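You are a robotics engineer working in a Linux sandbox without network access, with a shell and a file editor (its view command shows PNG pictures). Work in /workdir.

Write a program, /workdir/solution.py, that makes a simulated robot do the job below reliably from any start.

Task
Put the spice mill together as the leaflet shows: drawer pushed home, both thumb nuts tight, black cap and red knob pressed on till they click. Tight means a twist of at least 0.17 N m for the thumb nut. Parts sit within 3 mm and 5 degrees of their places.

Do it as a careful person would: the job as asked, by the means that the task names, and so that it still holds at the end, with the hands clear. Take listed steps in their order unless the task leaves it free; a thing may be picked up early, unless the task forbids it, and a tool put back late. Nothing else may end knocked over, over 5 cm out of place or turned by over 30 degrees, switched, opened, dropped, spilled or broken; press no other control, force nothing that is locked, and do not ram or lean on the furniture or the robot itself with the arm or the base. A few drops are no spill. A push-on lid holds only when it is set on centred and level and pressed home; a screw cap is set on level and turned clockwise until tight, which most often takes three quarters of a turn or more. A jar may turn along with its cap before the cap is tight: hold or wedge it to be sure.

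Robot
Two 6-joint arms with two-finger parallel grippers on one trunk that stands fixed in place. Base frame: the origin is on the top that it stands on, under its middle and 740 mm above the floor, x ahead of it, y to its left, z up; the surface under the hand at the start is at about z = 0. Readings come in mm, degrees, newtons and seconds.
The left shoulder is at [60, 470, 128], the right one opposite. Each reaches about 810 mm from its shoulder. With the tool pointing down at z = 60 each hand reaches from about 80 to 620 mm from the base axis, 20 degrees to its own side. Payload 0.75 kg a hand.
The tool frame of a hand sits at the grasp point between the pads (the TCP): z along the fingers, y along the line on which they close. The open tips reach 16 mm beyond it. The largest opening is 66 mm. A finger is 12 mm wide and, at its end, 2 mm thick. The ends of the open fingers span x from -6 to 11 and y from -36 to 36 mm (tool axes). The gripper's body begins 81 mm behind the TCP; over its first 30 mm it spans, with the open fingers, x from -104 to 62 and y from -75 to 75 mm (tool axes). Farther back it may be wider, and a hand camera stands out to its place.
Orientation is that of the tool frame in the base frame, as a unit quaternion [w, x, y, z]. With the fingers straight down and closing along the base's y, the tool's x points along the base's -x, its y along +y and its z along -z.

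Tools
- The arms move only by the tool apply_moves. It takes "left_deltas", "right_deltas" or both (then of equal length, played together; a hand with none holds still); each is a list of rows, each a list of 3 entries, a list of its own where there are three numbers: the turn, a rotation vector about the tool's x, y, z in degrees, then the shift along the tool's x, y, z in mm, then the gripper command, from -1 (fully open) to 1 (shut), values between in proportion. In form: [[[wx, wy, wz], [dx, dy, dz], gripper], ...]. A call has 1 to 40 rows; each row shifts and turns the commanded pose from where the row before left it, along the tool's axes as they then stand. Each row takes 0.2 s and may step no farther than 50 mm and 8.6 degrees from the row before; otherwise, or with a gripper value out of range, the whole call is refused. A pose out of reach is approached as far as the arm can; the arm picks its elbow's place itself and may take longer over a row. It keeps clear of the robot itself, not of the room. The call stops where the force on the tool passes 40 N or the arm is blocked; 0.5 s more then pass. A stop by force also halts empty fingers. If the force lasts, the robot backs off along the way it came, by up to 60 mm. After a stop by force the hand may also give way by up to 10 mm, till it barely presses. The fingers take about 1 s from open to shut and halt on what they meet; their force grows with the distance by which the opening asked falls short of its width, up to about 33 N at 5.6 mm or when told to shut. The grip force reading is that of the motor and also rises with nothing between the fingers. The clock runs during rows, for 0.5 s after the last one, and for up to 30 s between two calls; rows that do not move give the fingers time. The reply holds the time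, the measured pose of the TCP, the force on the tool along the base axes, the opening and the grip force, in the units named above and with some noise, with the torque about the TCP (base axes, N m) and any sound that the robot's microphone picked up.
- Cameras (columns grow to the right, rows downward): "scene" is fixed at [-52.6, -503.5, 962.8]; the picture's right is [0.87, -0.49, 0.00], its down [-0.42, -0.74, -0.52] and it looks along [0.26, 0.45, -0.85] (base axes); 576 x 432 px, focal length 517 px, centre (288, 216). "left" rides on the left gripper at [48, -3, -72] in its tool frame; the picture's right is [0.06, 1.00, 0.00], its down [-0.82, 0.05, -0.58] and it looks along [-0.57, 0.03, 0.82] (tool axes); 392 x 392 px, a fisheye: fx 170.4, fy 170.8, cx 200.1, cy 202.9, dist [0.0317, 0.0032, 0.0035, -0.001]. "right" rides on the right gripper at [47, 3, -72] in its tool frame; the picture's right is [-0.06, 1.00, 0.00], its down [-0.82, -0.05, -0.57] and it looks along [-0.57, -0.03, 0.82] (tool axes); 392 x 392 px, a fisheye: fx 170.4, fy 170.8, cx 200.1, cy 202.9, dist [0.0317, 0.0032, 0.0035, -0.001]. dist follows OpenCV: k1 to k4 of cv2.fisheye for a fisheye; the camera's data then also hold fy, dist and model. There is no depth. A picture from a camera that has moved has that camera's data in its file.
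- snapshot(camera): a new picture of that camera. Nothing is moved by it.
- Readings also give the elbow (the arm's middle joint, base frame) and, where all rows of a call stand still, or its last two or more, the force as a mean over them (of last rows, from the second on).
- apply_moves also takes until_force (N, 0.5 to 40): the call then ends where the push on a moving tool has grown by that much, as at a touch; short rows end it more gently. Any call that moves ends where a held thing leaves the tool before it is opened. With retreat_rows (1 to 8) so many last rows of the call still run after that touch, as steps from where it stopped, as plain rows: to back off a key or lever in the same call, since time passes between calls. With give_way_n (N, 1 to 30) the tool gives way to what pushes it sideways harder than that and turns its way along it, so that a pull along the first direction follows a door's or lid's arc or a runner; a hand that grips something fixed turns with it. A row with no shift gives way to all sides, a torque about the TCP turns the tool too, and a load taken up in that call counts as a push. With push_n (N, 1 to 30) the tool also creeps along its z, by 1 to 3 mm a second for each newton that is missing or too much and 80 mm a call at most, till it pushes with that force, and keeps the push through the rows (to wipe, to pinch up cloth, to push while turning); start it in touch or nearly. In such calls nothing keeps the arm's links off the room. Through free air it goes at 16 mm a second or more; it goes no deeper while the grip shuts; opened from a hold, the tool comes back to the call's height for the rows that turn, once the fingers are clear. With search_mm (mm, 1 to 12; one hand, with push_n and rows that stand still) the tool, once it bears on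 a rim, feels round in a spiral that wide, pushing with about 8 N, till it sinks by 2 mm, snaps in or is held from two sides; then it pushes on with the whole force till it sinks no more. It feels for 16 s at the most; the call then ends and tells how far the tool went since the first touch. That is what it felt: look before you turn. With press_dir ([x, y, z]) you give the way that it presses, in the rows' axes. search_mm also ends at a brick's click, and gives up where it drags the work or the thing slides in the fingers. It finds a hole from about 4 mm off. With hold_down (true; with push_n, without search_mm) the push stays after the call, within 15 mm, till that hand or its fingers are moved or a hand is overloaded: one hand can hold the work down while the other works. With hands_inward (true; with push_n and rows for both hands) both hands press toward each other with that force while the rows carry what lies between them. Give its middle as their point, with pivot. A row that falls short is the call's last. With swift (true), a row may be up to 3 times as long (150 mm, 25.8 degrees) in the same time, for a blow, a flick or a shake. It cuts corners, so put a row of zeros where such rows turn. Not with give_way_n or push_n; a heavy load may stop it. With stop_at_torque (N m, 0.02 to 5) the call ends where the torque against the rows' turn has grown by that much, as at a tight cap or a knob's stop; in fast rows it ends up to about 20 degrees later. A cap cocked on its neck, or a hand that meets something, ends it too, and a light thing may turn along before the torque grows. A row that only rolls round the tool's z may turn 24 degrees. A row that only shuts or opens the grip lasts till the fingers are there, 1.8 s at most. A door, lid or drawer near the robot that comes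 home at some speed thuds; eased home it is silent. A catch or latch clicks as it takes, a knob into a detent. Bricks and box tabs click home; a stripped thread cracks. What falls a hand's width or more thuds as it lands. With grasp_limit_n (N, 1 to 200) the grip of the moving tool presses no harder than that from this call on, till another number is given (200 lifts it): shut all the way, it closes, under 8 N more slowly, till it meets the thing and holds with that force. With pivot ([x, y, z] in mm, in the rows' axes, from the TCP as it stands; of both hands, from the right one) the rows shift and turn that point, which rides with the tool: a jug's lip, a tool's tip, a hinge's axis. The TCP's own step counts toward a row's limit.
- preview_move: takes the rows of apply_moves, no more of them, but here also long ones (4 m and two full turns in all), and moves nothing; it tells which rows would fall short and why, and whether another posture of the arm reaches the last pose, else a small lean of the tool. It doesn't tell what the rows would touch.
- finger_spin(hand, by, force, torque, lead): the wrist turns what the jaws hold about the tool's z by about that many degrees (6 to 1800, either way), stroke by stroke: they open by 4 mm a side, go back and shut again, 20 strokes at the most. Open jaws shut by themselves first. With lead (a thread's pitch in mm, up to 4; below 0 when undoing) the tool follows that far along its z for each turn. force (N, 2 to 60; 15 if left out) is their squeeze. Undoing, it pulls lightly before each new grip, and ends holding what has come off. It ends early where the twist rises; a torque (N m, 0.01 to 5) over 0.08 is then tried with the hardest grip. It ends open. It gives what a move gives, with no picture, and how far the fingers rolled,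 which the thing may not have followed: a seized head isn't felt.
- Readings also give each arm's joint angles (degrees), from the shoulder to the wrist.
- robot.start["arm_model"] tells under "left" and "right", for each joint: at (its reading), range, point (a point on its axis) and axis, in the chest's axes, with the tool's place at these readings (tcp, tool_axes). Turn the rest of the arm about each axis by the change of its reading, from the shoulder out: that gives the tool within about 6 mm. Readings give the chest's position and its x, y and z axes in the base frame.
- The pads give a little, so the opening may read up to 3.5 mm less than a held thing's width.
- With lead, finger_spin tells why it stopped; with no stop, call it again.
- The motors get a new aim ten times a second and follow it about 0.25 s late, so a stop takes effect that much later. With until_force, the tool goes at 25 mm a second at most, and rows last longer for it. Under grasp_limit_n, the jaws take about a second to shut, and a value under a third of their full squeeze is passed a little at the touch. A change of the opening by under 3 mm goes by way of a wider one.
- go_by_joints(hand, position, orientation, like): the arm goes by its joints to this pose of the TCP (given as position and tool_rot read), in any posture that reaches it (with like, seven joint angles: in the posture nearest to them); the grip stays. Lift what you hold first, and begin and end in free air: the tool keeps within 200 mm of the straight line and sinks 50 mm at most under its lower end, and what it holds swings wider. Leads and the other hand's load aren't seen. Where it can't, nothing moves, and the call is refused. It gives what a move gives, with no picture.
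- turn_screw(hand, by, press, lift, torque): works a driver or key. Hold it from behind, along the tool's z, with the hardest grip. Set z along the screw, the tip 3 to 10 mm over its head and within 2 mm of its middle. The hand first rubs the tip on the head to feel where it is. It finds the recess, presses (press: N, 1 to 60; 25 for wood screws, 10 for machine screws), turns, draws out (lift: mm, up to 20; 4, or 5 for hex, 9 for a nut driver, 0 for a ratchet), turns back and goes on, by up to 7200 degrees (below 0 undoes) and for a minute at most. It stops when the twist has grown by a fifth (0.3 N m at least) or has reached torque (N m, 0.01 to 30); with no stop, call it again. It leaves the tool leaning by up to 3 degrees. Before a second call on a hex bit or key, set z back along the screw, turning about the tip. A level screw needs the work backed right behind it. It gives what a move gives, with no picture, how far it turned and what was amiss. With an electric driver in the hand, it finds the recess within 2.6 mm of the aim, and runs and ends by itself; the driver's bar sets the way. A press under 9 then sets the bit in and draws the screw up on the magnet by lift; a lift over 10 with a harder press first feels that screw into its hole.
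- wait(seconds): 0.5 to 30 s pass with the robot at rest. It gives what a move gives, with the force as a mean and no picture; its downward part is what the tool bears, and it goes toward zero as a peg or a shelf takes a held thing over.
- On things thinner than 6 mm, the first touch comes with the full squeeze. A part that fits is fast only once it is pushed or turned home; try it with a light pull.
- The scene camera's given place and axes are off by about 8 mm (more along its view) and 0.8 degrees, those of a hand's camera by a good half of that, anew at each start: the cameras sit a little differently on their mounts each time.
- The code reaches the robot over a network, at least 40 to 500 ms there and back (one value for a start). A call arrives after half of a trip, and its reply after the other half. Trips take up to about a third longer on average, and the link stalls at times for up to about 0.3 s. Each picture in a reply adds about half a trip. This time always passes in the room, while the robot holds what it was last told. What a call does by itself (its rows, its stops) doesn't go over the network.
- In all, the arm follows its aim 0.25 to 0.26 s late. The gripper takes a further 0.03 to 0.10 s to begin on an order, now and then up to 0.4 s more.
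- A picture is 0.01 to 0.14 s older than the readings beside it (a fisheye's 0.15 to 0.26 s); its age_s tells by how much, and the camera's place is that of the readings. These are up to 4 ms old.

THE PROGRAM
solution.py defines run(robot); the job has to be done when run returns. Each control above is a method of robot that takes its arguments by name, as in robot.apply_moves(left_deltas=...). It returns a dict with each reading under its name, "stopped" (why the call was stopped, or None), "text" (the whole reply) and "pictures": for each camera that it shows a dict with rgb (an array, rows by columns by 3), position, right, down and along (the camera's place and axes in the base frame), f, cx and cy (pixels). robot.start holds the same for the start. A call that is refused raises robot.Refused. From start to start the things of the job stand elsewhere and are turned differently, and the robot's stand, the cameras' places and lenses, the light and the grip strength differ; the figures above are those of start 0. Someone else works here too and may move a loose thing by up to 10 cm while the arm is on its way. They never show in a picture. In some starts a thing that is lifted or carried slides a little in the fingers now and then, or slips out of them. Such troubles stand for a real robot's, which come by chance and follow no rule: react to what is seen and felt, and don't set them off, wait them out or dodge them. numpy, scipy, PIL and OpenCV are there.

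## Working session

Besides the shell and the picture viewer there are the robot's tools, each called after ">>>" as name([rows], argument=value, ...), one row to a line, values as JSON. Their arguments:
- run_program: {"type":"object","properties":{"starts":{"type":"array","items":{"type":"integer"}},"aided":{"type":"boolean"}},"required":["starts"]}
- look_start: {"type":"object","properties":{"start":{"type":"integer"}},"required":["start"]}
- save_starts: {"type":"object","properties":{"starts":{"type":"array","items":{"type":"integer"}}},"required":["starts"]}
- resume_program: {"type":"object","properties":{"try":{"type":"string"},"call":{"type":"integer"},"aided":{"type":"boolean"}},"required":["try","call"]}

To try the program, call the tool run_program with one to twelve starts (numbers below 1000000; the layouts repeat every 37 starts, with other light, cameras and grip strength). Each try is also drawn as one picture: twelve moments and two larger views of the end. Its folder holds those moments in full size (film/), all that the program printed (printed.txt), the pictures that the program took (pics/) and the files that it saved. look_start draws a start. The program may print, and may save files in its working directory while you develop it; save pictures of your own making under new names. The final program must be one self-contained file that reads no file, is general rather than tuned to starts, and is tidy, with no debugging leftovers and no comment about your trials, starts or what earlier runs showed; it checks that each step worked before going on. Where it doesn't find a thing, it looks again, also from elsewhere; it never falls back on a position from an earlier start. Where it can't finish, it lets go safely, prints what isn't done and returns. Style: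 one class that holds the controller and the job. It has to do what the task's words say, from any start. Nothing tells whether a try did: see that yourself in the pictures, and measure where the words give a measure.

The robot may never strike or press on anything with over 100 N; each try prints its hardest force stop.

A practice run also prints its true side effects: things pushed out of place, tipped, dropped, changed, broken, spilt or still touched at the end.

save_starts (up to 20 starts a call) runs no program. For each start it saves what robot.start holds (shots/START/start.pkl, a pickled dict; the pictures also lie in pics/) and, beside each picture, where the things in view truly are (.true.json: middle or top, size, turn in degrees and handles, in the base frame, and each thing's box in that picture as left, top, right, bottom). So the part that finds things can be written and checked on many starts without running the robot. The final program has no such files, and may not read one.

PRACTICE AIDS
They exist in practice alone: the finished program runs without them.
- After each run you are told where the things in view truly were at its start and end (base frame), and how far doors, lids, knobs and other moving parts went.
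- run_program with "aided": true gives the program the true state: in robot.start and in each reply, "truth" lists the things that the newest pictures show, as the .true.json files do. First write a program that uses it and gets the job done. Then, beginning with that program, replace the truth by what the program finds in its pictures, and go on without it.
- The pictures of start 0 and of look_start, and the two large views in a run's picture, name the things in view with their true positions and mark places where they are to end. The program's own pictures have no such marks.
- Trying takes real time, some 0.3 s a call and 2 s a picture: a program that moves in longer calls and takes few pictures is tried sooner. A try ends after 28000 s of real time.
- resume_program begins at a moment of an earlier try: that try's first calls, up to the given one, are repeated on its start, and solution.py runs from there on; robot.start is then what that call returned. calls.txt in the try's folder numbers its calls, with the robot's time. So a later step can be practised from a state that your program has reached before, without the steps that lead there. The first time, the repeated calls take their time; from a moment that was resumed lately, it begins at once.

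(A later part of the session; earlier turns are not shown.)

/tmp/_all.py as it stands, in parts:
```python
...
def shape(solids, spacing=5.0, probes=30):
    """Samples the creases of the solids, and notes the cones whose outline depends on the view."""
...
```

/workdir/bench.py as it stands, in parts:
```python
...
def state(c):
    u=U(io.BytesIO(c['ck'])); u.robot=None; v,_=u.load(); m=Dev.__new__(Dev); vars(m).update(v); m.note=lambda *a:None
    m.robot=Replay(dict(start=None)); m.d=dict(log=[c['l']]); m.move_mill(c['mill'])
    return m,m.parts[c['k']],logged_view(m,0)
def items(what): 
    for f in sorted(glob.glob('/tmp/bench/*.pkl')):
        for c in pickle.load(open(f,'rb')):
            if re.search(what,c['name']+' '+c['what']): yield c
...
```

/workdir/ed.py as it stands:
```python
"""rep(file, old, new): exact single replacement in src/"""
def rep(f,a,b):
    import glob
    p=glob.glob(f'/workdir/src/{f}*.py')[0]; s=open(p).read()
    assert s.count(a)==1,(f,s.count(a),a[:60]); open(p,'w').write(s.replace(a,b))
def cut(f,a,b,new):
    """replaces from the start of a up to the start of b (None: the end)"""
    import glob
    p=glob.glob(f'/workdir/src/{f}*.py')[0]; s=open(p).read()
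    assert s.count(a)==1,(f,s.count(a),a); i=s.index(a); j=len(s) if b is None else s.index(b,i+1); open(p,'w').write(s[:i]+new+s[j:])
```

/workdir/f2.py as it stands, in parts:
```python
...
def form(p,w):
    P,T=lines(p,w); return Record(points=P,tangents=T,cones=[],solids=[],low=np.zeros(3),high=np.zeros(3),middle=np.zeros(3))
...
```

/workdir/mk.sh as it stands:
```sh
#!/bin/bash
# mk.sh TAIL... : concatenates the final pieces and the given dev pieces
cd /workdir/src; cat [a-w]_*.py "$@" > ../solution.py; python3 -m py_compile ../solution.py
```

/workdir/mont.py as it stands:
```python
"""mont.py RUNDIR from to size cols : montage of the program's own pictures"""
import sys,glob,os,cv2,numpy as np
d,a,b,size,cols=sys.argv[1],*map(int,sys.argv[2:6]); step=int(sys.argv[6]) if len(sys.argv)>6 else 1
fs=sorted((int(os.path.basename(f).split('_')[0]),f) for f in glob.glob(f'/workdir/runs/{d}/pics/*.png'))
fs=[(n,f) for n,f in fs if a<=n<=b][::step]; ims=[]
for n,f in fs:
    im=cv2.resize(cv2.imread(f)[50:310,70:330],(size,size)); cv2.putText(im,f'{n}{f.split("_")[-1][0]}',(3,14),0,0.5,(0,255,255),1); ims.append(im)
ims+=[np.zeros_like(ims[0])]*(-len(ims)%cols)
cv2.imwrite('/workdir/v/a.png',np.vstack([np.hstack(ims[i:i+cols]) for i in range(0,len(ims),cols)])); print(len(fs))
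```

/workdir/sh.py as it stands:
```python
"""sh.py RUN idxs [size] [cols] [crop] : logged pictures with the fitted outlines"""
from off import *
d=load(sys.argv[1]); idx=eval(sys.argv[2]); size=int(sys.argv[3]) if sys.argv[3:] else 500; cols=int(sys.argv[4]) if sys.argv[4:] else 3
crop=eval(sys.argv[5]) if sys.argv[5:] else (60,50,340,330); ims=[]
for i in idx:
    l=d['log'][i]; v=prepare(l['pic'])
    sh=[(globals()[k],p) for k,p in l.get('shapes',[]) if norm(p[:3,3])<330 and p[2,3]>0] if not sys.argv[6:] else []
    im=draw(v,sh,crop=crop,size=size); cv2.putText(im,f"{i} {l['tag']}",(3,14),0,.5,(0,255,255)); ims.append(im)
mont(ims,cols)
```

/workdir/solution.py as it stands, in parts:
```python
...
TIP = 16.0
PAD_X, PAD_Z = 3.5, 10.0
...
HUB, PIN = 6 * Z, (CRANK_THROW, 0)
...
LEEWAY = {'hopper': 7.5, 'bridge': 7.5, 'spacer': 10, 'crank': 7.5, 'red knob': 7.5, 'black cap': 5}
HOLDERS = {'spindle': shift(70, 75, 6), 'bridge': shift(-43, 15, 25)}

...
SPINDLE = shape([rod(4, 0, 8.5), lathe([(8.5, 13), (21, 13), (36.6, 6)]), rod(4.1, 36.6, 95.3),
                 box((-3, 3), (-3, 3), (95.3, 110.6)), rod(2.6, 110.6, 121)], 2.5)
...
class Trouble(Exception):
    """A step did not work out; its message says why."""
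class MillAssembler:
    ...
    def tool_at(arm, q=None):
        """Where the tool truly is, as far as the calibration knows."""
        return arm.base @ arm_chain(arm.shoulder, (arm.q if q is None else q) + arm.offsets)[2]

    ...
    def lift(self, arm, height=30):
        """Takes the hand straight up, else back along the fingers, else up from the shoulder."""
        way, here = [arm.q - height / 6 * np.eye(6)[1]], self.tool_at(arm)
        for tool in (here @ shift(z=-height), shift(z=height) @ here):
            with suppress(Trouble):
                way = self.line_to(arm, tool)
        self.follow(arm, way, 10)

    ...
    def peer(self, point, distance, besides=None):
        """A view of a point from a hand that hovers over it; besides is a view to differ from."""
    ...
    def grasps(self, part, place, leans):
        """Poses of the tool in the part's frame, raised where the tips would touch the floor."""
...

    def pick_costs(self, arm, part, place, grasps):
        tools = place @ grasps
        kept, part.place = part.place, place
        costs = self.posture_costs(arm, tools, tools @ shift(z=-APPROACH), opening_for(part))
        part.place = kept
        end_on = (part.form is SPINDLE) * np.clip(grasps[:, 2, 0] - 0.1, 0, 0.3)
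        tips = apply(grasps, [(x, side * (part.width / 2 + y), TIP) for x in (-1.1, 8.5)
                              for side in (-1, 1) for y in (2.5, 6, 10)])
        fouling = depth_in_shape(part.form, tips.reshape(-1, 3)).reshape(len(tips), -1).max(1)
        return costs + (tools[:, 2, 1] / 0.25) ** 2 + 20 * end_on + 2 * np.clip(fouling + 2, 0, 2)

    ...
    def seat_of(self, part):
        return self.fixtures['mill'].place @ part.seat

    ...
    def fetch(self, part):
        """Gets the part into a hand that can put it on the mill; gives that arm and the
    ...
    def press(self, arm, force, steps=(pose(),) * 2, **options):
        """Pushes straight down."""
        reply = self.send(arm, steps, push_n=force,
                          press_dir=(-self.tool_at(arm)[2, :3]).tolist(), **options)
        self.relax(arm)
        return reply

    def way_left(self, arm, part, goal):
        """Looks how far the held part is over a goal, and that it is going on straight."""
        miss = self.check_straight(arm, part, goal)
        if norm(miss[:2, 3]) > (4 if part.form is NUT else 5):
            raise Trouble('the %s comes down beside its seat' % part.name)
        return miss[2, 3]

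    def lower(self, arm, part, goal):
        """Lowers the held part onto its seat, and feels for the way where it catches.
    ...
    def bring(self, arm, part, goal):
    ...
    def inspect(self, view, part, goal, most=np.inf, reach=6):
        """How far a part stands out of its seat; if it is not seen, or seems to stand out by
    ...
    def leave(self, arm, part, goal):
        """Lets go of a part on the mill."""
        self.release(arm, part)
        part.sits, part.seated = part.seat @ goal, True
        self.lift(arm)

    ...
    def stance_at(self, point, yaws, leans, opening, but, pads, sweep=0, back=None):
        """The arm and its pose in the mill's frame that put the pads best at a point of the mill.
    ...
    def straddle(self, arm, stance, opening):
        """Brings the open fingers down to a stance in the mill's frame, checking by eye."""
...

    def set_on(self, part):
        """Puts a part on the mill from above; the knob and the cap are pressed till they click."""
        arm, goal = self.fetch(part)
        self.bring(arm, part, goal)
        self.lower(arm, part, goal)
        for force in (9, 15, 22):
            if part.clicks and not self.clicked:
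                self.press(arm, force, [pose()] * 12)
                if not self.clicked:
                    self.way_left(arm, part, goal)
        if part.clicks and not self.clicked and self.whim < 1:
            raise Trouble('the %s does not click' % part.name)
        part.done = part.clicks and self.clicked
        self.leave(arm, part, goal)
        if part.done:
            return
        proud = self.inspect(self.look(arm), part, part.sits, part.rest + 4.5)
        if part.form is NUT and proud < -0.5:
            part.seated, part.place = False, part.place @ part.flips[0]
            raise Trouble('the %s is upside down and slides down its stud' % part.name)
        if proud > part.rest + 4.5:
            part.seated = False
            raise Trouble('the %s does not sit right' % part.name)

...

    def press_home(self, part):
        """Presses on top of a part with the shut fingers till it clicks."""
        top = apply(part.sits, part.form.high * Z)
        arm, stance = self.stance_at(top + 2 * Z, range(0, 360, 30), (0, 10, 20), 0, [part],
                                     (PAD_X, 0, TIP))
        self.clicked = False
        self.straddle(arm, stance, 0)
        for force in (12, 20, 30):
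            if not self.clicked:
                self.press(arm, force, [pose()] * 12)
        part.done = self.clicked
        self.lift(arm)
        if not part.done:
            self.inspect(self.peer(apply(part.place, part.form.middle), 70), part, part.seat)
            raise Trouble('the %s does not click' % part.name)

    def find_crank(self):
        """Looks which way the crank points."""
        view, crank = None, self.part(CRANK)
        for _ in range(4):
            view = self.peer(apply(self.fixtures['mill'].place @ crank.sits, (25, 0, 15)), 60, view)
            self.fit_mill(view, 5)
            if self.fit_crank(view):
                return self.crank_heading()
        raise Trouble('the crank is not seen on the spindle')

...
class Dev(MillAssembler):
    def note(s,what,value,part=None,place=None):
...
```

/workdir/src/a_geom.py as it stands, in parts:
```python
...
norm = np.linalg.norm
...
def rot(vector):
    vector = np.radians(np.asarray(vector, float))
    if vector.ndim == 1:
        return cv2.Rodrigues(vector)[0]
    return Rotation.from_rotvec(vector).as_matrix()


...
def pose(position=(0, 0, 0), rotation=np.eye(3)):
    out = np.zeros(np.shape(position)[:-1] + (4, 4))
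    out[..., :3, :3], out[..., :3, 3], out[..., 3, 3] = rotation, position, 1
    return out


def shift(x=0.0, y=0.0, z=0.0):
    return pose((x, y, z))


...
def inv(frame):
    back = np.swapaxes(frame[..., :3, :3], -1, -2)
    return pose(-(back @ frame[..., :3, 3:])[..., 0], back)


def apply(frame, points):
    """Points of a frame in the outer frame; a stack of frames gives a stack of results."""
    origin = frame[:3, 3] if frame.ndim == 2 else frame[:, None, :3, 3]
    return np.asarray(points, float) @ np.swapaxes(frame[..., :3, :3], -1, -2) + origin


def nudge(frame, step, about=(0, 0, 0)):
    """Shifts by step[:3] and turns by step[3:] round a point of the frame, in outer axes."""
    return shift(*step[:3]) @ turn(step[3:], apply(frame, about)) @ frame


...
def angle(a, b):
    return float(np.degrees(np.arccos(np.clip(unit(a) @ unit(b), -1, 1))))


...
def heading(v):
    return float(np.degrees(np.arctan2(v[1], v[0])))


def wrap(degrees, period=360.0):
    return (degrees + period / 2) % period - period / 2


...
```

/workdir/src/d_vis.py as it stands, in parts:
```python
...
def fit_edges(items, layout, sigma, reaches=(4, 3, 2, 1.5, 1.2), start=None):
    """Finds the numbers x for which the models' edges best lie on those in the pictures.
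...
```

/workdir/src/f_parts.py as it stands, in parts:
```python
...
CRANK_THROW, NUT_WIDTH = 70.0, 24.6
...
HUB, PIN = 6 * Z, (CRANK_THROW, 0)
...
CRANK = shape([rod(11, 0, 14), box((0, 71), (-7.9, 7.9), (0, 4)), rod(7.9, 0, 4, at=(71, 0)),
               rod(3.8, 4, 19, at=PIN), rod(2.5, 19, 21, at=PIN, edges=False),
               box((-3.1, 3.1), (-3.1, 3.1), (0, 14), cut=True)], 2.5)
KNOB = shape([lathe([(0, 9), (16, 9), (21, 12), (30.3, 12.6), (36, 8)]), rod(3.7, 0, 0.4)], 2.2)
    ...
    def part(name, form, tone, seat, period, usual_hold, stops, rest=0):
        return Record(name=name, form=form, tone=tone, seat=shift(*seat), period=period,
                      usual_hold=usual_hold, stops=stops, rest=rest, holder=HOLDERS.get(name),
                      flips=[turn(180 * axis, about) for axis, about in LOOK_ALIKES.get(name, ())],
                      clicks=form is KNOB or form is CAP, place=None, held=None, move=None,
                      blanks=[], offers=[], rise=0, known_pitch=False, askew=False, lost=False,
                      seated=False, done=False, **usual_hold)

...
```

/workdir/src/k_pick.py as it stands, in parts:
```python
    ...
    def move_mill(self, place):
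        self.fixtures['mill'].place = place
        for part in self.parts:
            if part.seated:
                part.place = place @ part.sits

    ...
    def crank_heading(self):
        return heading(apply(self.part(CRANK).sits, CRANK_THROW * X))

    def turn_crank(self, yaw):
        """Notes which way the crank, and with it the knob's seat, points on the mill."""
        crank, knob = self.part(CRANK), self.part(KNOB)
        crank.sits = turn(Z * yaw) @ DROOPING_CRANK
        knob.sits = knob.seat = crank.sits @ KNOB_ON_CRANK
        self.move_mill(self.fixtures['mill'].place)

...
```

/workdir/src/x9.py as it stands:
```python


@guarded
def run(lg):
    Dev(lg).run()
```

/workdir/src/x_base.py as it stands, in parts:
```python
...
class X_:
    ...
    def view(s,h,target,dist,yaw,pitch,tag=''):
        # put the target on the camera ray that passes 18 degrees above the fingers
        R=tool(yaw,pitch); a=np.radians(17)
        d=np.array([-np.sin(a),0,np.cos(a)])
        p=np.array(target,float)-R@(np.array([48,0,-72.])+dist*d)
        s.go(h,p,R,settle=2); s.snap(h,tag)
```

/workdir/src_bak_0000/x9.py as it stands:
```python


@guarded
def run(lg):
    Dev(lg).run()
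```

View /workdir/v/a.png

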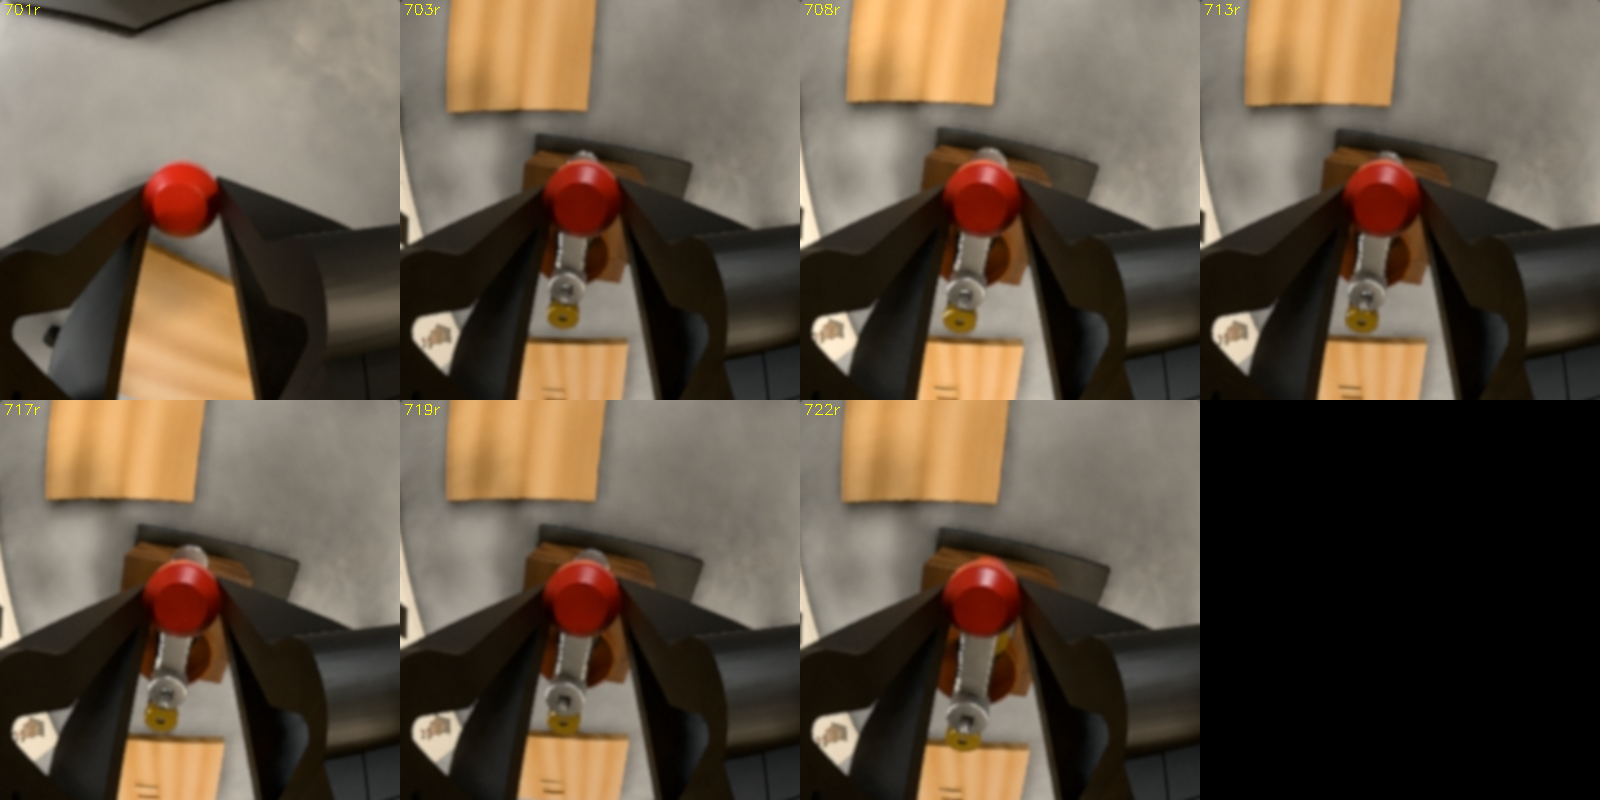

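```bash
cd /workdir; mv mont.py pics.py; cat off.py; grep -ln "from mont\|import mont" *.py | tr '\n' ' '; grep -h "from mont" *.py | sort | uniq -c; grep -ho "mont([^)]*)" *.py | sort | uniq | head -20; grep -ho "load([^)]*)" *.py | sort | uniq | head
```

```text
"""offline replay helpers"""
import glob,pickle,sys,time,json
from mont import mont,load
src=''.join(open(f).read() for f in sorted(glob.glob('/workdir/src/[a-w]_*.py')))
open('/tmp/_all.py','w').write(src); exec(compile(src,'/tmp/_all.py','exec'))
np.set_printoptions(precision=2,suppress=True,linewidth=200)
class Replay:
    def __init__(s,d): s.start=d['start']; s.d=d
    def snapshot(s,camera): return {'pictures':{camera:s.l['pic']}}
def view_of(m,l):
    arm=m.arms[l['cam']=='right']; m.read(arm,l['read']); m.robot.l=l; v=m.look(arm); v.l=l; v.tag=l['tag']; return v
def offline(run):
    d=load(run); m=MillAssembler(Replay(d)); m.d=d
    for arm in m.arms:
        vs=[]
        for p,w in [(d['start']['pictures'][arm.name],d['start'][arm.name+'_width'])]+[(l['pic'],l['read'][arm.name+'_width']) for l in d['log'] if l['cam']==arm.name and l['tag']=='fing']:
            v=prepare(p); v.width=w; vs.append(v)
        arm.mount,sc=find_mount(vs,arm.mount)
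    m.views=[view_of(m,l) for l in d['log'] if l['tag']=='survey']
    T={}
    for t in d['start']['truth']+[t for l in d['log'] if l['tag']=='survey' for t in l['truth'] or []]: T[t['name'],round(t['centre'][0]/30) if t['name']=='thumb nut' else 0,round(t['centre'][1]/30) if t['name']=='thumb nut' else 0]=t
    m.truth=list(T.values()); return m
def true_place(m,name):
    t=[t for t in m.truth if t['name']==name][0]; P=pose([*t['centre'][:2],0],rot(Z*t['yaw']))
    return P@shift(0,27.5) if 'body' in name else P
def draw(view,shapes,sc=4,crop=None,pad=8,size=None):
    pts=[project(view.lens,apply(pl,visible_edges(view,f,pl,[(a,b) for a,b in shapes if b is not pl])[0])) for f,pl in shapes]
    if crop is None:
        a=np.vstack(pts) if sum(map(len,pts)) else np.array([[0,0],[391,391.]]); lo=np.maximum(a.min(0)-pad,0).astype(int); hi=np.minimum(a.max(0)+pad,view.rgb.shape[1::-1]).astype(int); crop=(*lo,*hi)
    if size: sc=size/max(crop[2]-crop[0],crop[3]-crop[1])
    im=(view.rgb[crop[1]:crop[3],crop[0]:crop[2],::-1]**.8*255).astype(np.uint8); im=cv2.resize(im,None,fx=sc,fy=sc,interpolation=cv2.INTER_CUBIC)
    for k,p in enumerate(pts):
        for u in (p-crop[:2]+0.5)*sc-0.5: cv2.circle(im,(int(u[0]*16),int(u[1]*16)),12,[(0,255,0),(255,255,0),(255,0,255),(0,255,255)][k%4],-1,cv2.LINE_AA,4)
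    return im
STARTS=(2,5,9,10,13,15,19,23,25,26,27,32)
FIX={'mill':MILL,'works board':WORKS_BOARD,'crank board':CRANK_BOARD,'leaflet':LEAFLET}
def calibrated(s):
    m=offline(f'9.{s}'); arms,fx=pickle.load(open(f'/tmp/cal{s}.pkl','rb'))
    for a,(o,b,g,mt) in zip(m.arms,arms): a.offsets,a.base,a.grey,a.mount=o,b,g,mt
    m.fixtures={n:Record(name=n,form=FIX[n],place=p) for n,p in fx.items()}
    for v in m.views: v.camera=m.tool_at(v.arm,v.q)@v.arm.mount
    return m
KINDS=['mill drawer','ring burr','burr spindle','copper hopper','mill bridge','thumb nut','spacer collar','mill crank','crank knob','spindle cap']
exec(open('/workdir/src/x_log.py').read().replace("open('notes.txt','w')","None"))
def restored(run,name,logrun=None):
    d=load(logrun or int(run[:3])); m=Dev.restore(Replay(d),run,name); m.d=d; return m
def logged_view(m,i):
    l=m.d['log'][i]; arm=m.arms[l['cam']=='right']; m.read(arm,l['read']); m.robot.l=l; v=m.look(arm); v.l=l; return v
cl.py dev.py off.py z.py       2 from mont import *
      2 from mont import mont,load
mont([draw(g[3][0][0],[(form(par,66)
mont([draw(v,[(f,p)
mont([draw(v,[(f.form,inv(v.camera)
mont([draw(views[i],[(form,pl[i])
mont(ims,11)
mont(ims,2)
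mont(ims,3)
mont(ims,4)
mont(ims,6)
mont(ims,8)
mont(ims,cols)
mont(ims,int(sys.argv[1])
mont(ims[:4],2)
load('8.0')
load()
load(10)
load(6)
load(f'8.{s}')
load(f'{int(r)
load(logrun or int(run[:3])
load(open('/tmp/rows.pkl','rb')
load(open('e1.pkl','rb')
load(open('shots/0/start.pkl','rb')
```

```bash
cd /workdir; cat > mont.py <<'EOF'
import glob,pickle,cv2,numpy as np
def load(run):
    r,_,s=str(run).partition('.')
    return pickle.load(open(sorted(glob.glob(f'/workdir/runs/{int(r):03d}_start{s or "*"}/log.pkl'))[0],'rb'))
def mont(ims,cols,path='/workdir/v/a.png'):
    h,w=max(i.shape[0] for i in ims),max(i.shape[1] for i in ims)
    ims=[np.pad(i,((0,h-i.shape[0]),(0,w-i.shape[1]),(0,0))) for i in ims]
    ims+=[np.zeros_like(ims[0])]*(-len(ims)%cols)
    cv2.imwrite(path,np.vstack([np.hstack(ims[i:i+cols]) for i in range(0,len(ims),cols)]))
EOF
python3 sh.py 047.132 239,240,242,243,244,254 520 3 "(100,110,300,310)"; cat b_knob.py
```

```text
from bench import *
import collections
R=collections.defaultdict(list)
def local(m,view,sig,reaches):
    crank=m.part(CRANK); knob=m.part(KNOB); mill=m.fixtures['mill'].place; back=inv(view.camera)
    covers=m.covers(view.camera,[crank,knob])+[(KNOB,inv(view.arm.mount)@knob.held)]
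    rest=mill@crank.sits
    f=fit_edges([(view,CRANK,covers)],lambda x:[back@nudge(rest,x,6*Z)],sig,reaches)
    return nudge(rest,f.x,6*Z),f.score
for c in items('knob measure'):
    l=c['l']; T={t['name']:t for t in l['truth'] or []}
    if not all(k in T for k in('mill crank','spice mill body','crank knob')): continue
    b=T['spice mill body']; M=pose([*b['centre'][:2],0],rot(Z*b['yaw']))@shift(0,27.5)
    ty=wrap(T['mill crank']['yaw']-b['yaw']); pin=apply(inv(M),T['mill crank']['centre'])+rot(Z*ty)@(36*X); kn=apply(inv(M),T['crank knob']['centre'])
    out={}
    for meth in 'AB':
        m,p,v=state(c); v.arm.holding=p; p.held=l['mount']@l['shapes'][-1][1]; p.place=None; crank=m.part(CRANK)
        if abs(wrap(m.crank_heading()-ty))>6: break
        m.move_crank(turn(Z*m.crank_heading())@DROOPING_CRANK)
        if meth=='A':
            asm=m.assembly; m.assembly=lambda view,place,but: asm(view,place,[] if len(but)==3 else but)
        try: m.fit_mill(v,2)
        except Trouble: print('lost',c['run'],c['i'],meth); break
        mill=m.fixtures['mill'].place; K=apply(v.camera@inv(l['mount'])@p.held,KNOB.middle)
        err=lambda C: (mill[:3,:3].T@(K-apply(C,CRANK_THROW*X+9*Z))-(kn-pin))[:2]
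        out[meth]=err(mill@crank.sits)
        out[meth+'l']=err(local(m,v,(1,1,.5,.5,.5,1.5),(3,2,1.5,1.2))[0])
        out[meth+'t']=err(local(m,v,(.5,.5,.3,.3,.3,.7),(2,1.5,1.2))[0])
    else:
        for k,e in out.items(): R[k].append(e)
        R['run'].append(c['run'])
runs=R.pop('run'); print(len(runs),len(set(runs)))
for k,e in R.items():
    e=np.array(e); d=norm(e-np.median(e,0),axis=1); print(k,np.median(e,0),np.percentile(d,[50,75,90,97,100]),[r for r,x in zip(runs,d) if x>3])
```

View /workdir/v/a.png

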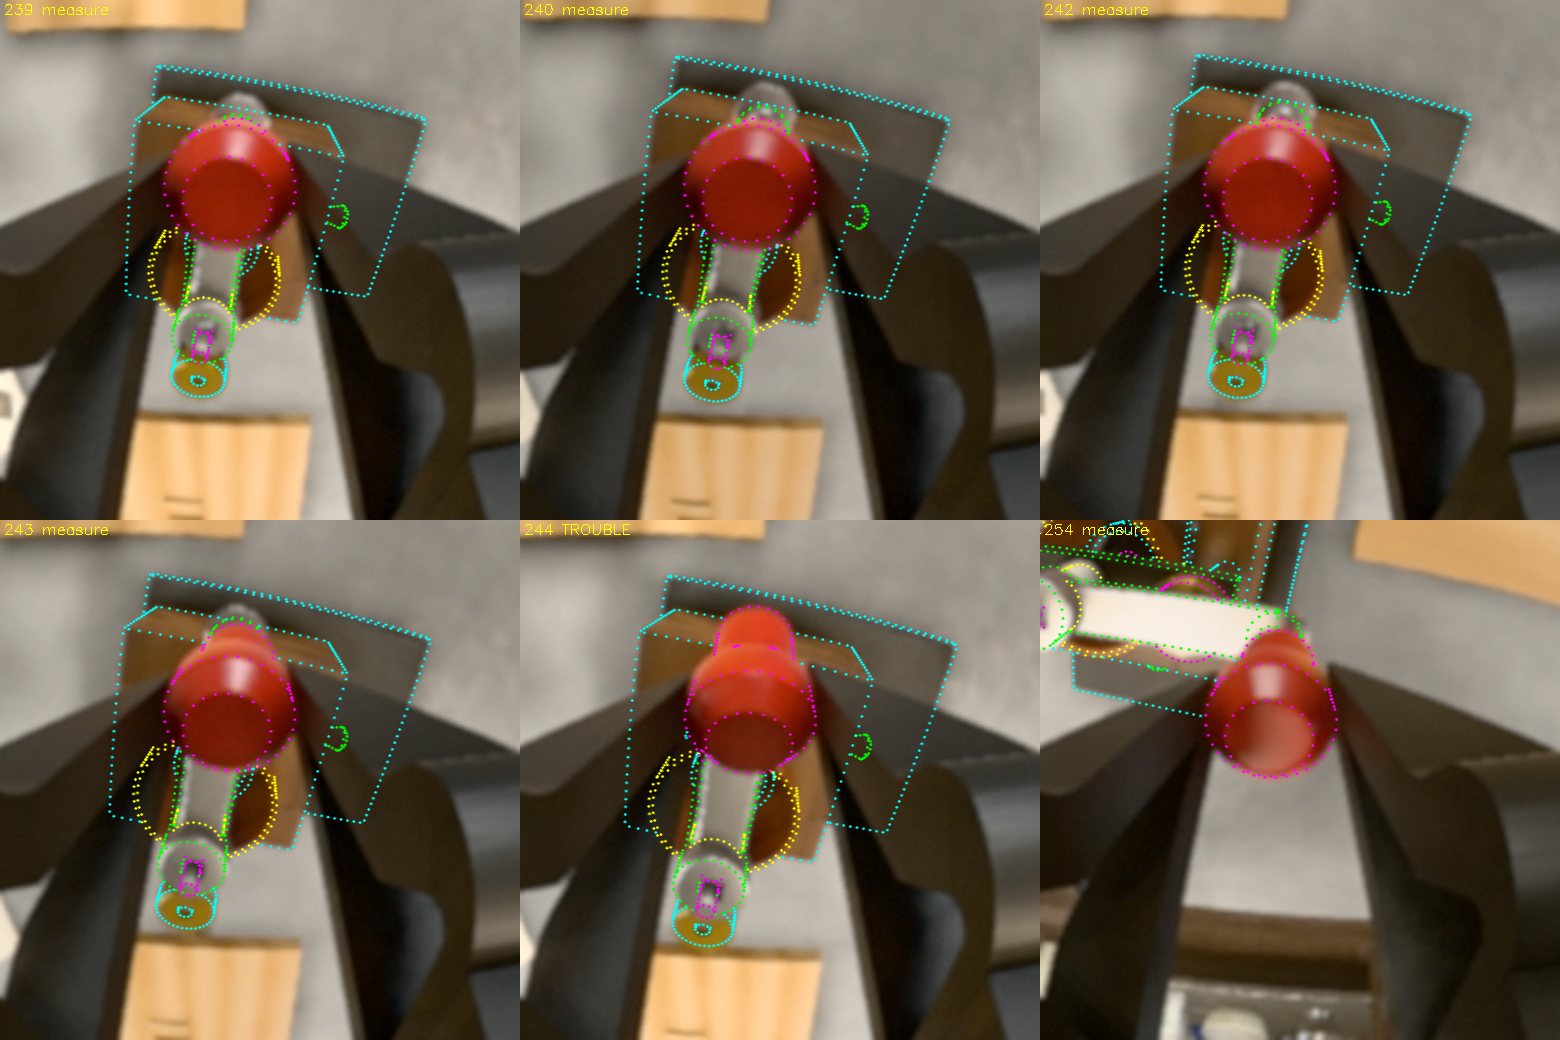

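```bash
cd /workdir; ls /tmp/bench | cut -c1-3 | sort | uniq -c | tr '\n' ' '; for r in 044 045 047; do ls /tmp/bench/$r* >/dev/null 2>&1 || python3 bench.py $r; done; cat > b_pin.py <<'EOF'
from bench import *
import collections
R=collections.defaultdict(list)
def local(m,view,sig,reaches,spread=None,many=None):
    crank=m.part(CRANK); knob=m.part(KNOB); mill=m.fixtures['mill'].place; back=inv(view.camera)@mill
    covers=m.covers(view.camera,[crank,knob])+[(KNOB,inv(view.arm.mount)@knob.held)]
    lay=lambda x:[back@nudge(crank.sits,x,HUB)]
    fits=[fit_edges([(view,CRANK,covers)],lay,sig,reaches,s) for s in (many or [None])]
    f=max(fits,key=lambda f:f.score-spread*f.oddness) if many else fits[0]
    return mill@nudge(crank.sits,f.x,HUB),f.score
G=[(x,y,0,0,0,0) for x in (-6,-3,0,3,6) for y in (-3,0,3)]
METH={'now':((1,1,.5,.5,.5,1.5),(3,2,1.5,1.2)),
 'wide':((3,3,1.5,.5,.5,1.5),(5,4,3,2,1.5,1.2)),
 'g':((3,3,1.5,.5,.5,1.5),(3,2,1.5,1.2),0.004,G),
 'g3':((3,3,3,.5,.5,1.5),(3,2,1.5,1.2),0.004,G),
 'g.5':((3,3,.5,.5,.5,1.5),(3,2,1.5,1.2),0.004,G)}
rows=[]
for c in items('knob measure'):
    l=c['l']; T={t['name']:t for t in l['truth'] or []}
    if not all(k in T for k in('mill crank','spice mill body','crank knob')): continue
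    b=T['spice mill body']; M=pose([*b['centre'][:2],0],rot(Z*b['yaw']))@shift(0,27.5)
    ty=wrap(T['mill crank']['yaw']-b['yaw']); pin=apply(inv(M),T['mill crank']['centre'])+rot(Z*ty)@(36*X); kn=apply(inv(M),T['crank knob']['centre'])
    if kn[2]<183: continue
    m,p,v=state(c); v.arm.holding=p; p.held=l['mount']@l['shapes'][-1][1]; p.place=None; crank=m.part(CRANK)
    lc=[q for k,q in l['shapes'] if k=='CRANK'][0]; lm=[q for k,q in l['shapes'] if k=='MILL'][0]
    m.move_mill(v.camera@lm); m.turn_crank(heading(apply(inv(lm)@lc,70*X)))
    if abs(wrap(m.crank_heading()-ty))>6: continue
    mill=m.fixtures['mill'].place; K=apply(v.camera@inv(l['mount'])@p.held,KNOB.middle)
    err=lambda C: (mill[:3,:3].T@(K-apply(C,CRANK_THROW*X+9*Z))-(kn-pin))
    eye=inv(lm)[:3,3]-apply(crank.sits,70*X); out={'mill':err(mill@crank.sits)}
    for k,a in METH.items(): out[k]=err(local(m,v,*a)[0])
    rows.append((c['run'],c['i'],wrap(heading(eye)-ty),angle(eye,Z),out))
pickle.dump(rows,open('/tmp/pin.pkl','wb'))
print(len(rows),len({r[0] for r in rows}))
for k in rows[0][4]:
    e=np.array([r[4][k] for r in rows]); d=norm((e-np.median(e,0))[:,:2],axis=1); print(k,np.median(e,0),np.percentile(d,[50,75,90,97,100]),sorted({r[0] for r,x in zip(rows,d) if x>3}))
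last={r[0]:r for r in rows}
for r in sorted(last.values(),key=lambda r:r[2]): print(r[0],'az %.0f el %.0f'%r[2:4],*[f'{k}{v.round().astype(int)}' for k,v in r[4].items() if k in('mill','now','g')])
EOF
time python3 b_pin.py
```

```text
      6 035       7 037       6 038       6 041       6 042       6 043 044_start37 169; 044_start38 134; 044_start40 140; 044_start43 144; 044_start46 151; 044_start47 145; 045_start39 143; 045_start41 166; 045_start44 173; 045_start48 142; 045_start50 143; 045_start51 178; 047_start131 158; 047_start132 180; 157 43
mill [ 1.01 -0.19  3.95] [1.74 2.6  4.27 6.46 7.04] ['37.2', '37.23', '41.12', '41.22', '42.30', '42.31', '44.37', '44.47', '45.39', '47.132']
now [ 0.82 -0.15  3.66] [1.46 2.11 4.64 6.28 7.9 ] ['41.12', '41.5', '42.30', '42.31', '43.34', '44.37', '47.132']
wide [ 0.54 -0.21  3.2 ] [ 1.38  2.07  3.42  6.29 10.21] ['41.12', '41.5', '42.30', '42.31', '44.37', '47.132']
g [ 0.49 -0.21  3.24] [1.36 1.98 3.92 5.03 7.86] ['41.12', '41.5', '42.30', '42.31', '43.34', '44.37', '44.40', '47.132']
g3 [ 0.44 -0.2   2.96] [1.42 2.   3.13 5.48 9.27] ['41.12', '41.5', '42.30', '42.31', '44.37', '44.40', '44.46', '47.131', '47.132']
g.5 [ 0.67 -0.14  3.75] [1.39 2.12 4.54 5.9  7.71] ['41.12', '42.30', '42.31', '43.34', '44.37', '44.40', '45.48', '45.50', '47.132']
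37.2 az -168 el 50 mill[4 0 4] now[2 0 5] g[1 0 5]
45.44 az -164 el 27 mill[3 1 3] now[2 0 3] g[2 0 3]
37.23 az -152 el 14 mill[-1  1  7] now[1 1 5] g[0 1 3]
45.51 az -148 el 16 mill[ 0 -1  6] now[ 0 -1  5] g[ 0 -1  3]
42.28 az -146 el 18 mill[1 0 4] now[1 0 4] g[1 0 4]
35.15 az -123 el 31 mill[1 1 1] now[0 2 2] g[1 2 2]
44.43 az -117 el 30 mill[-1  2  3] now[-1  1  4] g[0 0 4]
42.31 az -115 el 1 mill[2 0 3] now[0 0 3] g[0 0 2]
41.8 az -115 el 12 mill[0 1 5] now[0 0 4] g[-1  0  1]
38.17 az -105 el 29 mill[ 1 -1  4] now[1 1 3] g[1 0 3]
45.48 az -101 el 29 mill[2 2 6] now[1 0 3] g[0 0 5]
38.18 az -73 el 25 mill[1 0 4] now[ 1 -1  3] g[ 1 -1  3]
44.46 az -56 el 34 mill[3 1 4] now[ 1 -1  4] g[0 0 2]
44.47 az -54 el 21 mill[-1 -2  6] now[0 0 6] g[0 0 6]
41.22 az -47 el 28 mill[1 4 4] now[1 2 3] g[1 1 3]
35.9 az -45 el 32 mill[ 0 -1  5] now[ 0 -1  4] g[ 0 -1  4]
42.32 az -43 el 15 mill[1 2 3] now[1 2 3] g[0 2 3]
44.40 az -37 el 8 mill[2 1 4] now[2 0 4] g[-3  2  4]
43.29 az -35 el 7 mill[ 0 -1  3] now[0 0 3] g[0 0 3]
43.36 az -26 el 16 mill[ 1 -1  6] now[1 0 5] g[1 0 5]
38.11 az -21 el 12 mill[0 0 6] now[1 0 6] g[0 0 5]
47.131 az -17 el 41 mill[0 1 5] now[-1  1  5] g[-1  1  5]
45.50 az 6 el 22 mill[0 0 8] now[0 0 8] g[2 1 6]
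37.13 az 6 el 18 mill[-1 -1  5] now[ 0 -2  5] g[-1 -1  4]
43.5 az 16 el 21 mill[ 2 -2  5] now[ 0 -2  5] g[ 0 -2  4]
41.12 az 22 el 40 mill[-2 -2  4] now[-2 -1  3] g[-5 -2  3]
42.30 az 50 el 7 mill[ 3 -1  5] now[ 2 -1  5] g[ 3 -1  5]
42.27 az 51 el 13 mill[ 1 -1  3] now[ 1 -1  4] g[ 1 -1  4]
43.33 az 63 el 2 mill[ 0 -1  3] now[ 0 -1  3] g[ 0 -1  3]
37.14 az 69 el 18 mill[ 1 -1  4] now[ 0 -2  4] g[ 0 -2  2]
44.37 az 73 el 11 mill[ 7 -3 10] now[ 7 -1 10] g[ 5 -1  8]
47.132 az 82 el 19 mill[ 2 -1  3] now[ 0 -1  3] g[ 0 -1  3]
43.34 az 84 el 14 mill[1 1 6] now[ 4 -1  5] g[ 3 -1  3]
41.24 az 86 el 32 mill[0 0 3] now[1 0 2] g[ 1 -2 -1]
41.16 az 87 el 15 mill[1 2 8] now[3 0 8] g[2 0 6]
37.19 az 109 el 4 mill[ 0 -1  5] now[ 1 -1  5] g[ 0 -1  3]
43.35 az 145 el 14 mill[ 1 -1  4] now[1 0 4] g[1 0 4]
44.38 az 147 el 27 mill[ 1 -1  4] now[ 1 -1  4] g[ 1 -1  5]
41.5 az 154 el 19 mill[ 1 -2  6] now[ 0 -1  7] g[ 1 -1  8]
37.7 az 160 el 32 mill[1 0 3] now[1 0 2] g[1 0 2]
35.4 az 165 el 17 mill[2 0 4] now[3 0 3] g[2 0 2]
45.41 az 172 el 13 mill[0 1 4] now[0 1 4] g[-1  1  3]
45.39 az 174 el 7 mill[-1  2  3] now[-1  0  3] g[0 0 3]
real	1m14.942s
user	1m11.308s
sys	0m1.754s
```

```bash
cd /workdir; sed -i "s/rows.append((c\['run'\],c\['i'\],wrap(heading(eye)-ty),angle(eye,Z),out))/rows.append((c['run'],c['i'],wrap(heading(-(inv(lm)@inv(l['mount']))[:3,0])-ty),angle(eye,Z),out,eye))/" b_pin.py; sed -i '$d' b_pin.py; sed -i '$d' b_pin.py; cat >> b_pin.py <<'EOF'
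g=collections.defaultdict(list)
for r in rows: g[r[0],round(r[2]/20)].append(r)
for k,rs in sorted(g.items(),key=lambda e:abs(e[1][-1][2])): print(k[0],'look %.0f'%rs[-1][2],'eye',rs[-1][5].round().astype(int),*[f"{n}:{np.median([norm((r[4][n]-(0.7,-0.2,0))[:2]) for r in rs]):.1f}" for n in ('mill','now','wide','g3')])
EOF
python3 b_pin.py | tail -n +8
```

```text
45.41 look -0 eye [-31   4 134] mill:1.1 now:1.5 wide:1.7 g3:1.8
45.44 look 13 eye [-54 -16 111] mill:2.7 now:1.5 wide:0.8 g3:0.8
37.7 look -14 eye [-71  27 121] mill:0.3 now:0.3 wide:0.3 g3:0.3
37.2 look 15 eye [-81 -19  70] mill:3.2 now:1.8 wide:1.0 g3:0.7
35.4 look -16 eye [-39  10 135] mill:1.2 now:1.6 wide:1.4 g3:1.4
41.5 look -25 eye [-29  30 119] mill:1.9 now:1.3 wide:1.3 g3:1.2
44.38 look -29 eye [-46  29 105] mill:1.2 now:0.9 wide:0.8 g3:0.8
38.11 look -29 eye [ 27 -11 139] mill:1.4 now:0.6 wide:0.8 g3:0.9
42.28 look 30 eye [-38 -25 139] mill:0.7 now:0.6 wide:0.6 g3:0.6
45.51 look 30 eye [-31 -18 126] mill:1.5 now:0.6 wide:1.2 g3:1.4
37.23 look 30 eye [-30 -16 142] mill:2.4 now:0.9 wide:1.3 g3:1.5
38.11 look -30 eye [ 28 -10 139] mill:1.0 now:0.3 wide:0.4 g3:0.4
45.51 look 31 eye [-32 -18 127] mill:1.8 now:1.1 wide:0.7 g3:0.7
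43.35 look -32 eye [-28  19 131] mill:0.7 now:0.6 wide:0.4 g3:0.4
41.5 look -44 eye [-19  16 133] mill:1.3 now:1.4 wide:1.5 g3:1.5
42.31 look 46 eye [ -1  -3 139] mill:1.1 now:0.6 wide:1.0 g3:1.3
41.5 look -55 eye [  7  -6 139] mill:2.4 now:2.5 wide:2.3 g3:2.5
41.8 look 58 eye [-11 -23 123] mill:2.0 now:1.3 wide:1.6 g3:2.0
44.43 look 60 eye [-30 -56 109] mill:2.3 now:1.4 wide:1.2 g3:1.0
35.15 look 62 eye [-40 -56 113] mill:0.9 now:1.6 wide:1.7 g3:1.8
44.37 look -73 eye [ 12  22 130] mill:6.4 now:5.6 wide:4.4 g3:1.8
43.34 look -74 eye [  4  34 134] mill:1.2 now:2.7 wide:1.8 g3:1.0
47.132 look -74 eye [  5  43 127] mill:2.4 now:1.9 wide:2.0 g3:1.7
45.48 look 74 eye [-13 -60 112] mill:2.3 now:0.7 wide:0.9 g3:0.9
37.19 look -75 eye [ -3  10 135] mill:0.9 now:1.2 wide:1.1 g3:1.4
42.30 look -75 eye [ 14  11 134] mill:2.4 now:2.0 wide:2.3 g3:2.4
38.17 look 76 eye [-19 -66 122] mill:0.7 now:0.9 wide:0.8 g3:0.8
41.16 look -77 eye [  0  35 134] mill:0.7 now:0.5 wide:0.6 g3:0.7
41.24 look -91 eye [  5  69 112] mill:0.7 now:0.6 wide:0.6 g3:1.0
42.30 look -94 eye [ 21   5 142] mill:3.9 now:3.4 wide:4.1 g3:2.0
42.27 look -103 eye [ 19  25 135] mill:1.4 now:1.3 wide:1.3 g3:1.2
37.14 look -105 eye [ 16  41 140] mill:1.0 now:1.8 wide:2.0 g3:2.1
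38.18 look 106 eye [ 17 -57 125] mill:0.4 now:1.4 wide:1.4 g3:1.4
42.30 look -111 eye [ 14  -8 135] mill:6.3 now:8.0 wide:7.8 g3:7.8
44.47 look 119 eye [ 30 -41 128] mill:2.7 now:0.9 wide:0.8 g3:0.9
44.46 look 121 eye [ 53 -58 117] mill:1.8 now:1.2 wide:0.9 g3:2.6
41.22 look 132 eye [ 39 -41 108] mill:3.4 now:1.8 wide:1.9 g3:1.8
42.32 look 133 eye [ 28 -26 139] mill:2.1 now:2.1 wide:2.1 g3:2.1
44.40 look 133 eye [ 16 -11 133] mill:1.7 now:1.7 wide:1.7 g3:4.6
43.29 look -135 eye [ 14 -10 146] mill:1.1 now:0.9 wide:1.0 g3:1.0
43.33 look -135 eye [  2   4 141] mill:1.3 now:1.0 wide:1.1 g3:1.1
35.9 look 136 eye [ 52 -52 118] mill:0.5 now:0.6 wide:0.5 g3:0.7
42.31 look 137 eye [ 13  -6 148] mill:7.1 now:7.2 wide:7.3 g3:7.3
47.131 look 162 eye [ 75 -21  89] mill:1.6 now:1.7 wide:2.3 g3:3.3
43.36 look 163 eye [ 33 -16 126] mill:1.0 now:0.5 wide:0.5 g3:0.6
41.12 look -163 eye [78 29 99] mill:3.3 now:2.8 wide:3.6 g3:5.4
43.5 look -164 eye [ 46  13 121] mill:1.9 now:1.5 wide:1.6 g3:1.7
37.13 look -165 eye [ 46   5 142] mill:1.9 now:1.7 wide:2.1 g3:2.2
45.39 look 165 eye [-14   1 124] mill:2.1 now:0.7 wide:0.7 g3:0.4
47.132 look -165 eye [ 31  -2 126] mill:6.0 now:6.3 wide:4.3 g3:2.0
45.50 look -165 eye [ 51   6 129] mill:1.1 now:0.6 wide:1.1 g3:1.6
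```

```bash
cd /workdir; cat > q1.py <<'EOF'
import glob,pickle,collections
c=collections.Counter()
for f in sorted(glob.glob('runs/04[457]_*/log.pkl')):
    d=pickle.load(open(f,'rb'))
    for name,kw,r,_,_ in d['calls']:
        if r.get('heard'): c[name,str(r['heard'])]+=1
        if name=='snapshot': k=list(r.keys())
print(c,k)
EOF
python3 q1.py; grep -l "press_home\|does not click" runs/0[34]*/notes.txt | tr '\n' ' '; for f in runs/0[34]*/notes.txt; do awk -v f=$f '/===== red knob/{k=1} /===== black cap/{k=2} k&&/push_n.: (12|20|30),/{print f,k,$5,$6,$NF}' $f; done | cut -c1-100 | tail
```

```text
Counter({('apply_moves', 'snap'): 28, ('apply_moves', 'thud'): 2}) ['stopped', 'text', 'taken']
runs/041_start5/notes.txt runs/035_start4/notes.txt 2 12, 'press_dir': snap
runs/038_start17/notes.txt 2 12, 'press_dir': snap
```

```bash
cd /workdir; cat > /tmp/e.py <<'EOF'
from ed import *
rep('j_', """        end_on = (part.form is SPINDLE) * np.clip(grasps[:, 2, 0] - 0.1, 0, 0.3)
""", """        least, most = END_ON.get(part.name, (0, 0))
        end_on = np.clip(grasps[:, 2, 0], least, most) - least
""")
rep('j_', """    def pick_costs(self, arm, part, place, grasps):
""", """    def pick_costs(self, arm, part, place, grasps):
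        \"\"\"Besides the posture: fingers askew, a part seen end on, and tips that foul it.\"\"\"
""")
rep('f_', "HOLDERS = {", "END_ON = {'spindle': (0.1, 0.4), 'red knob': (0, 0.15)}\nHOLDERS = {")
cut('p_', "    def set_on(self, part):", "        if part.done:\n            return\n", '''    def press_on(self, arm, part, goal):
        """Presses the held knob or cap down till it clicks."""
        for force in (9, 15, 22):
            if not self.clicked:
                self.press(arm, force, [pose()] * 12)
            if not self.clicked:
                self.way_left(arm, part, goal)
        if not self.clicked and self.whim < 1:
            raise Trouble('the %s does not click' % part.name)

    def holds_knob_on_pin(self, arm):
        """Whether the held knob is so far down its pin that it could lift the crank off."""
        knob = self.part(KNOB)
        if arm.holding is not knob:
            return False
        x, y, z = (inv(self.seat_of(knob)) @ self.tool_at(arm) @ knob.held)[:3, 3]
        return np.hypot(x, y) < 12 and -8 < z < 13

    def set_on(self, part):
        """Puts a part on the mill from above, and looks that it sits there."""
        arm, goal = self.fetch(part)
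        self.bring(arm, part, goal)
        try:
            self.lower(arm, part, goal)
            if part.clicks:
                self.press_on(arm, part, goal)
        except Trouble:
            if not self.holds_knob_on_pin(arm):
                raise
            self.note('ON PIN', 0)
        self.leave(arm, part, goal)
        part.done = part.clicks and self.clicked
''')
cut('p_', "    def press_home(self, part):", "    def find_crank(", '''    def press_home(self, part):
        """Presses on top of a part with the shut fingers till it clicks.

        One that stays silent time and again, and is seen to be down, has clicked unheard.
        """
        top = apply(part.sits, part.form.high * Z)
        arm, stance = self.stance_at(top + 2 * Z, range(0, 360, 30), (0, 10, 20), 0, [part],
                                     (PAD_X, 0, TIP))
        self.clicked = False
        self.straddle(arm, stance, 0)
        for force in (12, 20, 30):
            if not self.clicked:
                self.press(arm, force, [pose()] * 12)
        part.done = self.clicked
        self.lift(arm)
        if not part.done:
            proud = self.inspect(self.peer(apply(part.place, part.form.middle), 70), part, part.seat)
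            if proud > 1.5 or self.whim < 2:
                raise Trouble('the %s does not click' % part.name)

'''.replace("            proud = self.inspect(self.peer(apply(part.place, part.form.middle), 70), part, part.seat)\n            if proud > 1.5", "            view = self.peer(apply(part.place, part.form.middle), 70)\n            if self.inspect(view, part, part.seat) > 1.5"))
EOF
PYTHONPATH=. python3 /tmp/e.py && python3 final.py; sed -n '/def set_on/,/def check_stud/p' solution.py; awk '/===== red knob/,/===== black cap/' runs/041_start5/notes.txt | grep -v "reach\|close_in\|CHECK" | sed 's/right joints allow[^/]*//' | cut -c1-170 | grep -B8 "does not click" | head -20
```

```text
once: ['__init__']
2455 lines
    def set_on(self, part):
        """Puts a part on the mill from above, and looks that it sits there."""
        arm, goal = self.fetch(part)
        self.bring(arm, part, goal)
        try:
            self.lower(arm, part, goal)
            if part.clicks:
                self.press_on(arm, part, goal)
        except Trouble:
            if not self.holds_knob_on_pin(arm):
                raise
        self.leave(arm, part, goal)
        part.done = part.clicks and self.clicked
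        if part.done:
            return
        proud = self.inspect(self.look(arm), part, part.sits, part.rest + 4.5)
        if part.form is NUT and proud < -0.5:
            part.seated, part.place = False, part.place @ part.flips[0]
            raise Trouble('the %s is upside down and slides down its stud' % part.name)
        if proud > part.rest + 4.5:
            part.seated = False
            raise Trouble('the %s does not sit right' % part.name)

    def check_stud(self, nut):
730 p185 1108s red knob measure 0.42 0.34 [-1.04 -1.32 35.14] [ 0.37  0.14 -0.21] held[ 3.8 -0.   8. ] ax[10.1  0. ] true[ 70.5   2.6 208. ] y2 t0
734 p186 1112s red knob measure 0.40 0.35 [-0.23  0.23 -0.95] [-0.29  0.18  0.03] held[ 3.7 -0.   8. ] ax[10.   0.1] true[ 69.5   2.5 192. ] y3 t0
   call 735 apply_moves {'until_force': np.float64(13.356886030125127)} STOP None | left joints allow a turn about the tool's z of: [270.0, -70.0]
736 p187 1114s  wide 0.29 0.45 0.44
736 p187 1114s red knob measure 0.45 0.34 [-2.36 -1.19  1.41] [-2.23 19.27  0.  ] held[ 4.  -0.1  8.5] ax[28.2 -2.1] true[ 68.2   4.3 179. ] y8 t23
   call 737 apply_moves {'push_n': 9, 'press_dir': [-0.17340785668657807, 0.012487041908360733, 0.9847709322597541]} STOP None | left joints allow a turn about the tool's
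   call 739 apply_moves {'push_n': 15, 'press_dir': [-0.17766083096543195, 0.01691557121207951, 0.9839463870512667]} STOP None | left joints allow a turn about the tool's
   call 741 apply_moves {'push_n': 22, 'press_dir': [-0.19245661202931627, 0.047986107470619314, 0.9801315146326105]} STOP None | left joints allow a turn about the tool'
742 p187 1125s  TROUBLE the red knob does not click
--
758 p191 1142s  wide 0.19 0.19 0.44
758 p191 1142s red knob measure 0.19 0.33 [ 0.13 -0.99  1.36] [-0.1  -0.01  0.12] held[5.4 0.3 8.2] ax[29.6 -1.9] true[ 75.9   7.4 203. ] y59 t59
   call 759 apply_moves {'until_force': np.float64(12.429088321256156)} STOP None | left joints allow a turn about the tool's z of: [290.0, -60.0]
760 p192 1144s  wide 0.18 0.18 0.44
760 p192 1144s red knob measure 0.18 0.32 [-1.52  0.12 -4.27] [-0.07  0.12  0.09] held[5.3 0.2 8.2] ax[29.7 -1.9] true[ 76.2   5.4 181. ] y59 t60
   call 761 apply_moves {'push_n': 9, 'press_dir': [-0.5126237384199248, 0.04612526208669793, 0.8573735259534282]} STOP None | left joints allow a turn about the tool's z
   call 763 apply_moves {'push_n': 15, 'press_dir': [-0.5290104708796937, 0.06634302558886532, 0.846018040384104]} STOP None | left joints allow a turn about the tool's z
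   call 765 apply_moves {'push_n': 22, 'press_dir': [-0.5505682526613057, 0.10280282154465374, 0.8284359836728091]} STOP None | left joints allow a turn about the tool's 
766 p192 1156s  TROUBLE the red knob does not click
```

```bash
cd /workdir; ./mk.sh x_log.py x9.py
```

```text
(no output)
```

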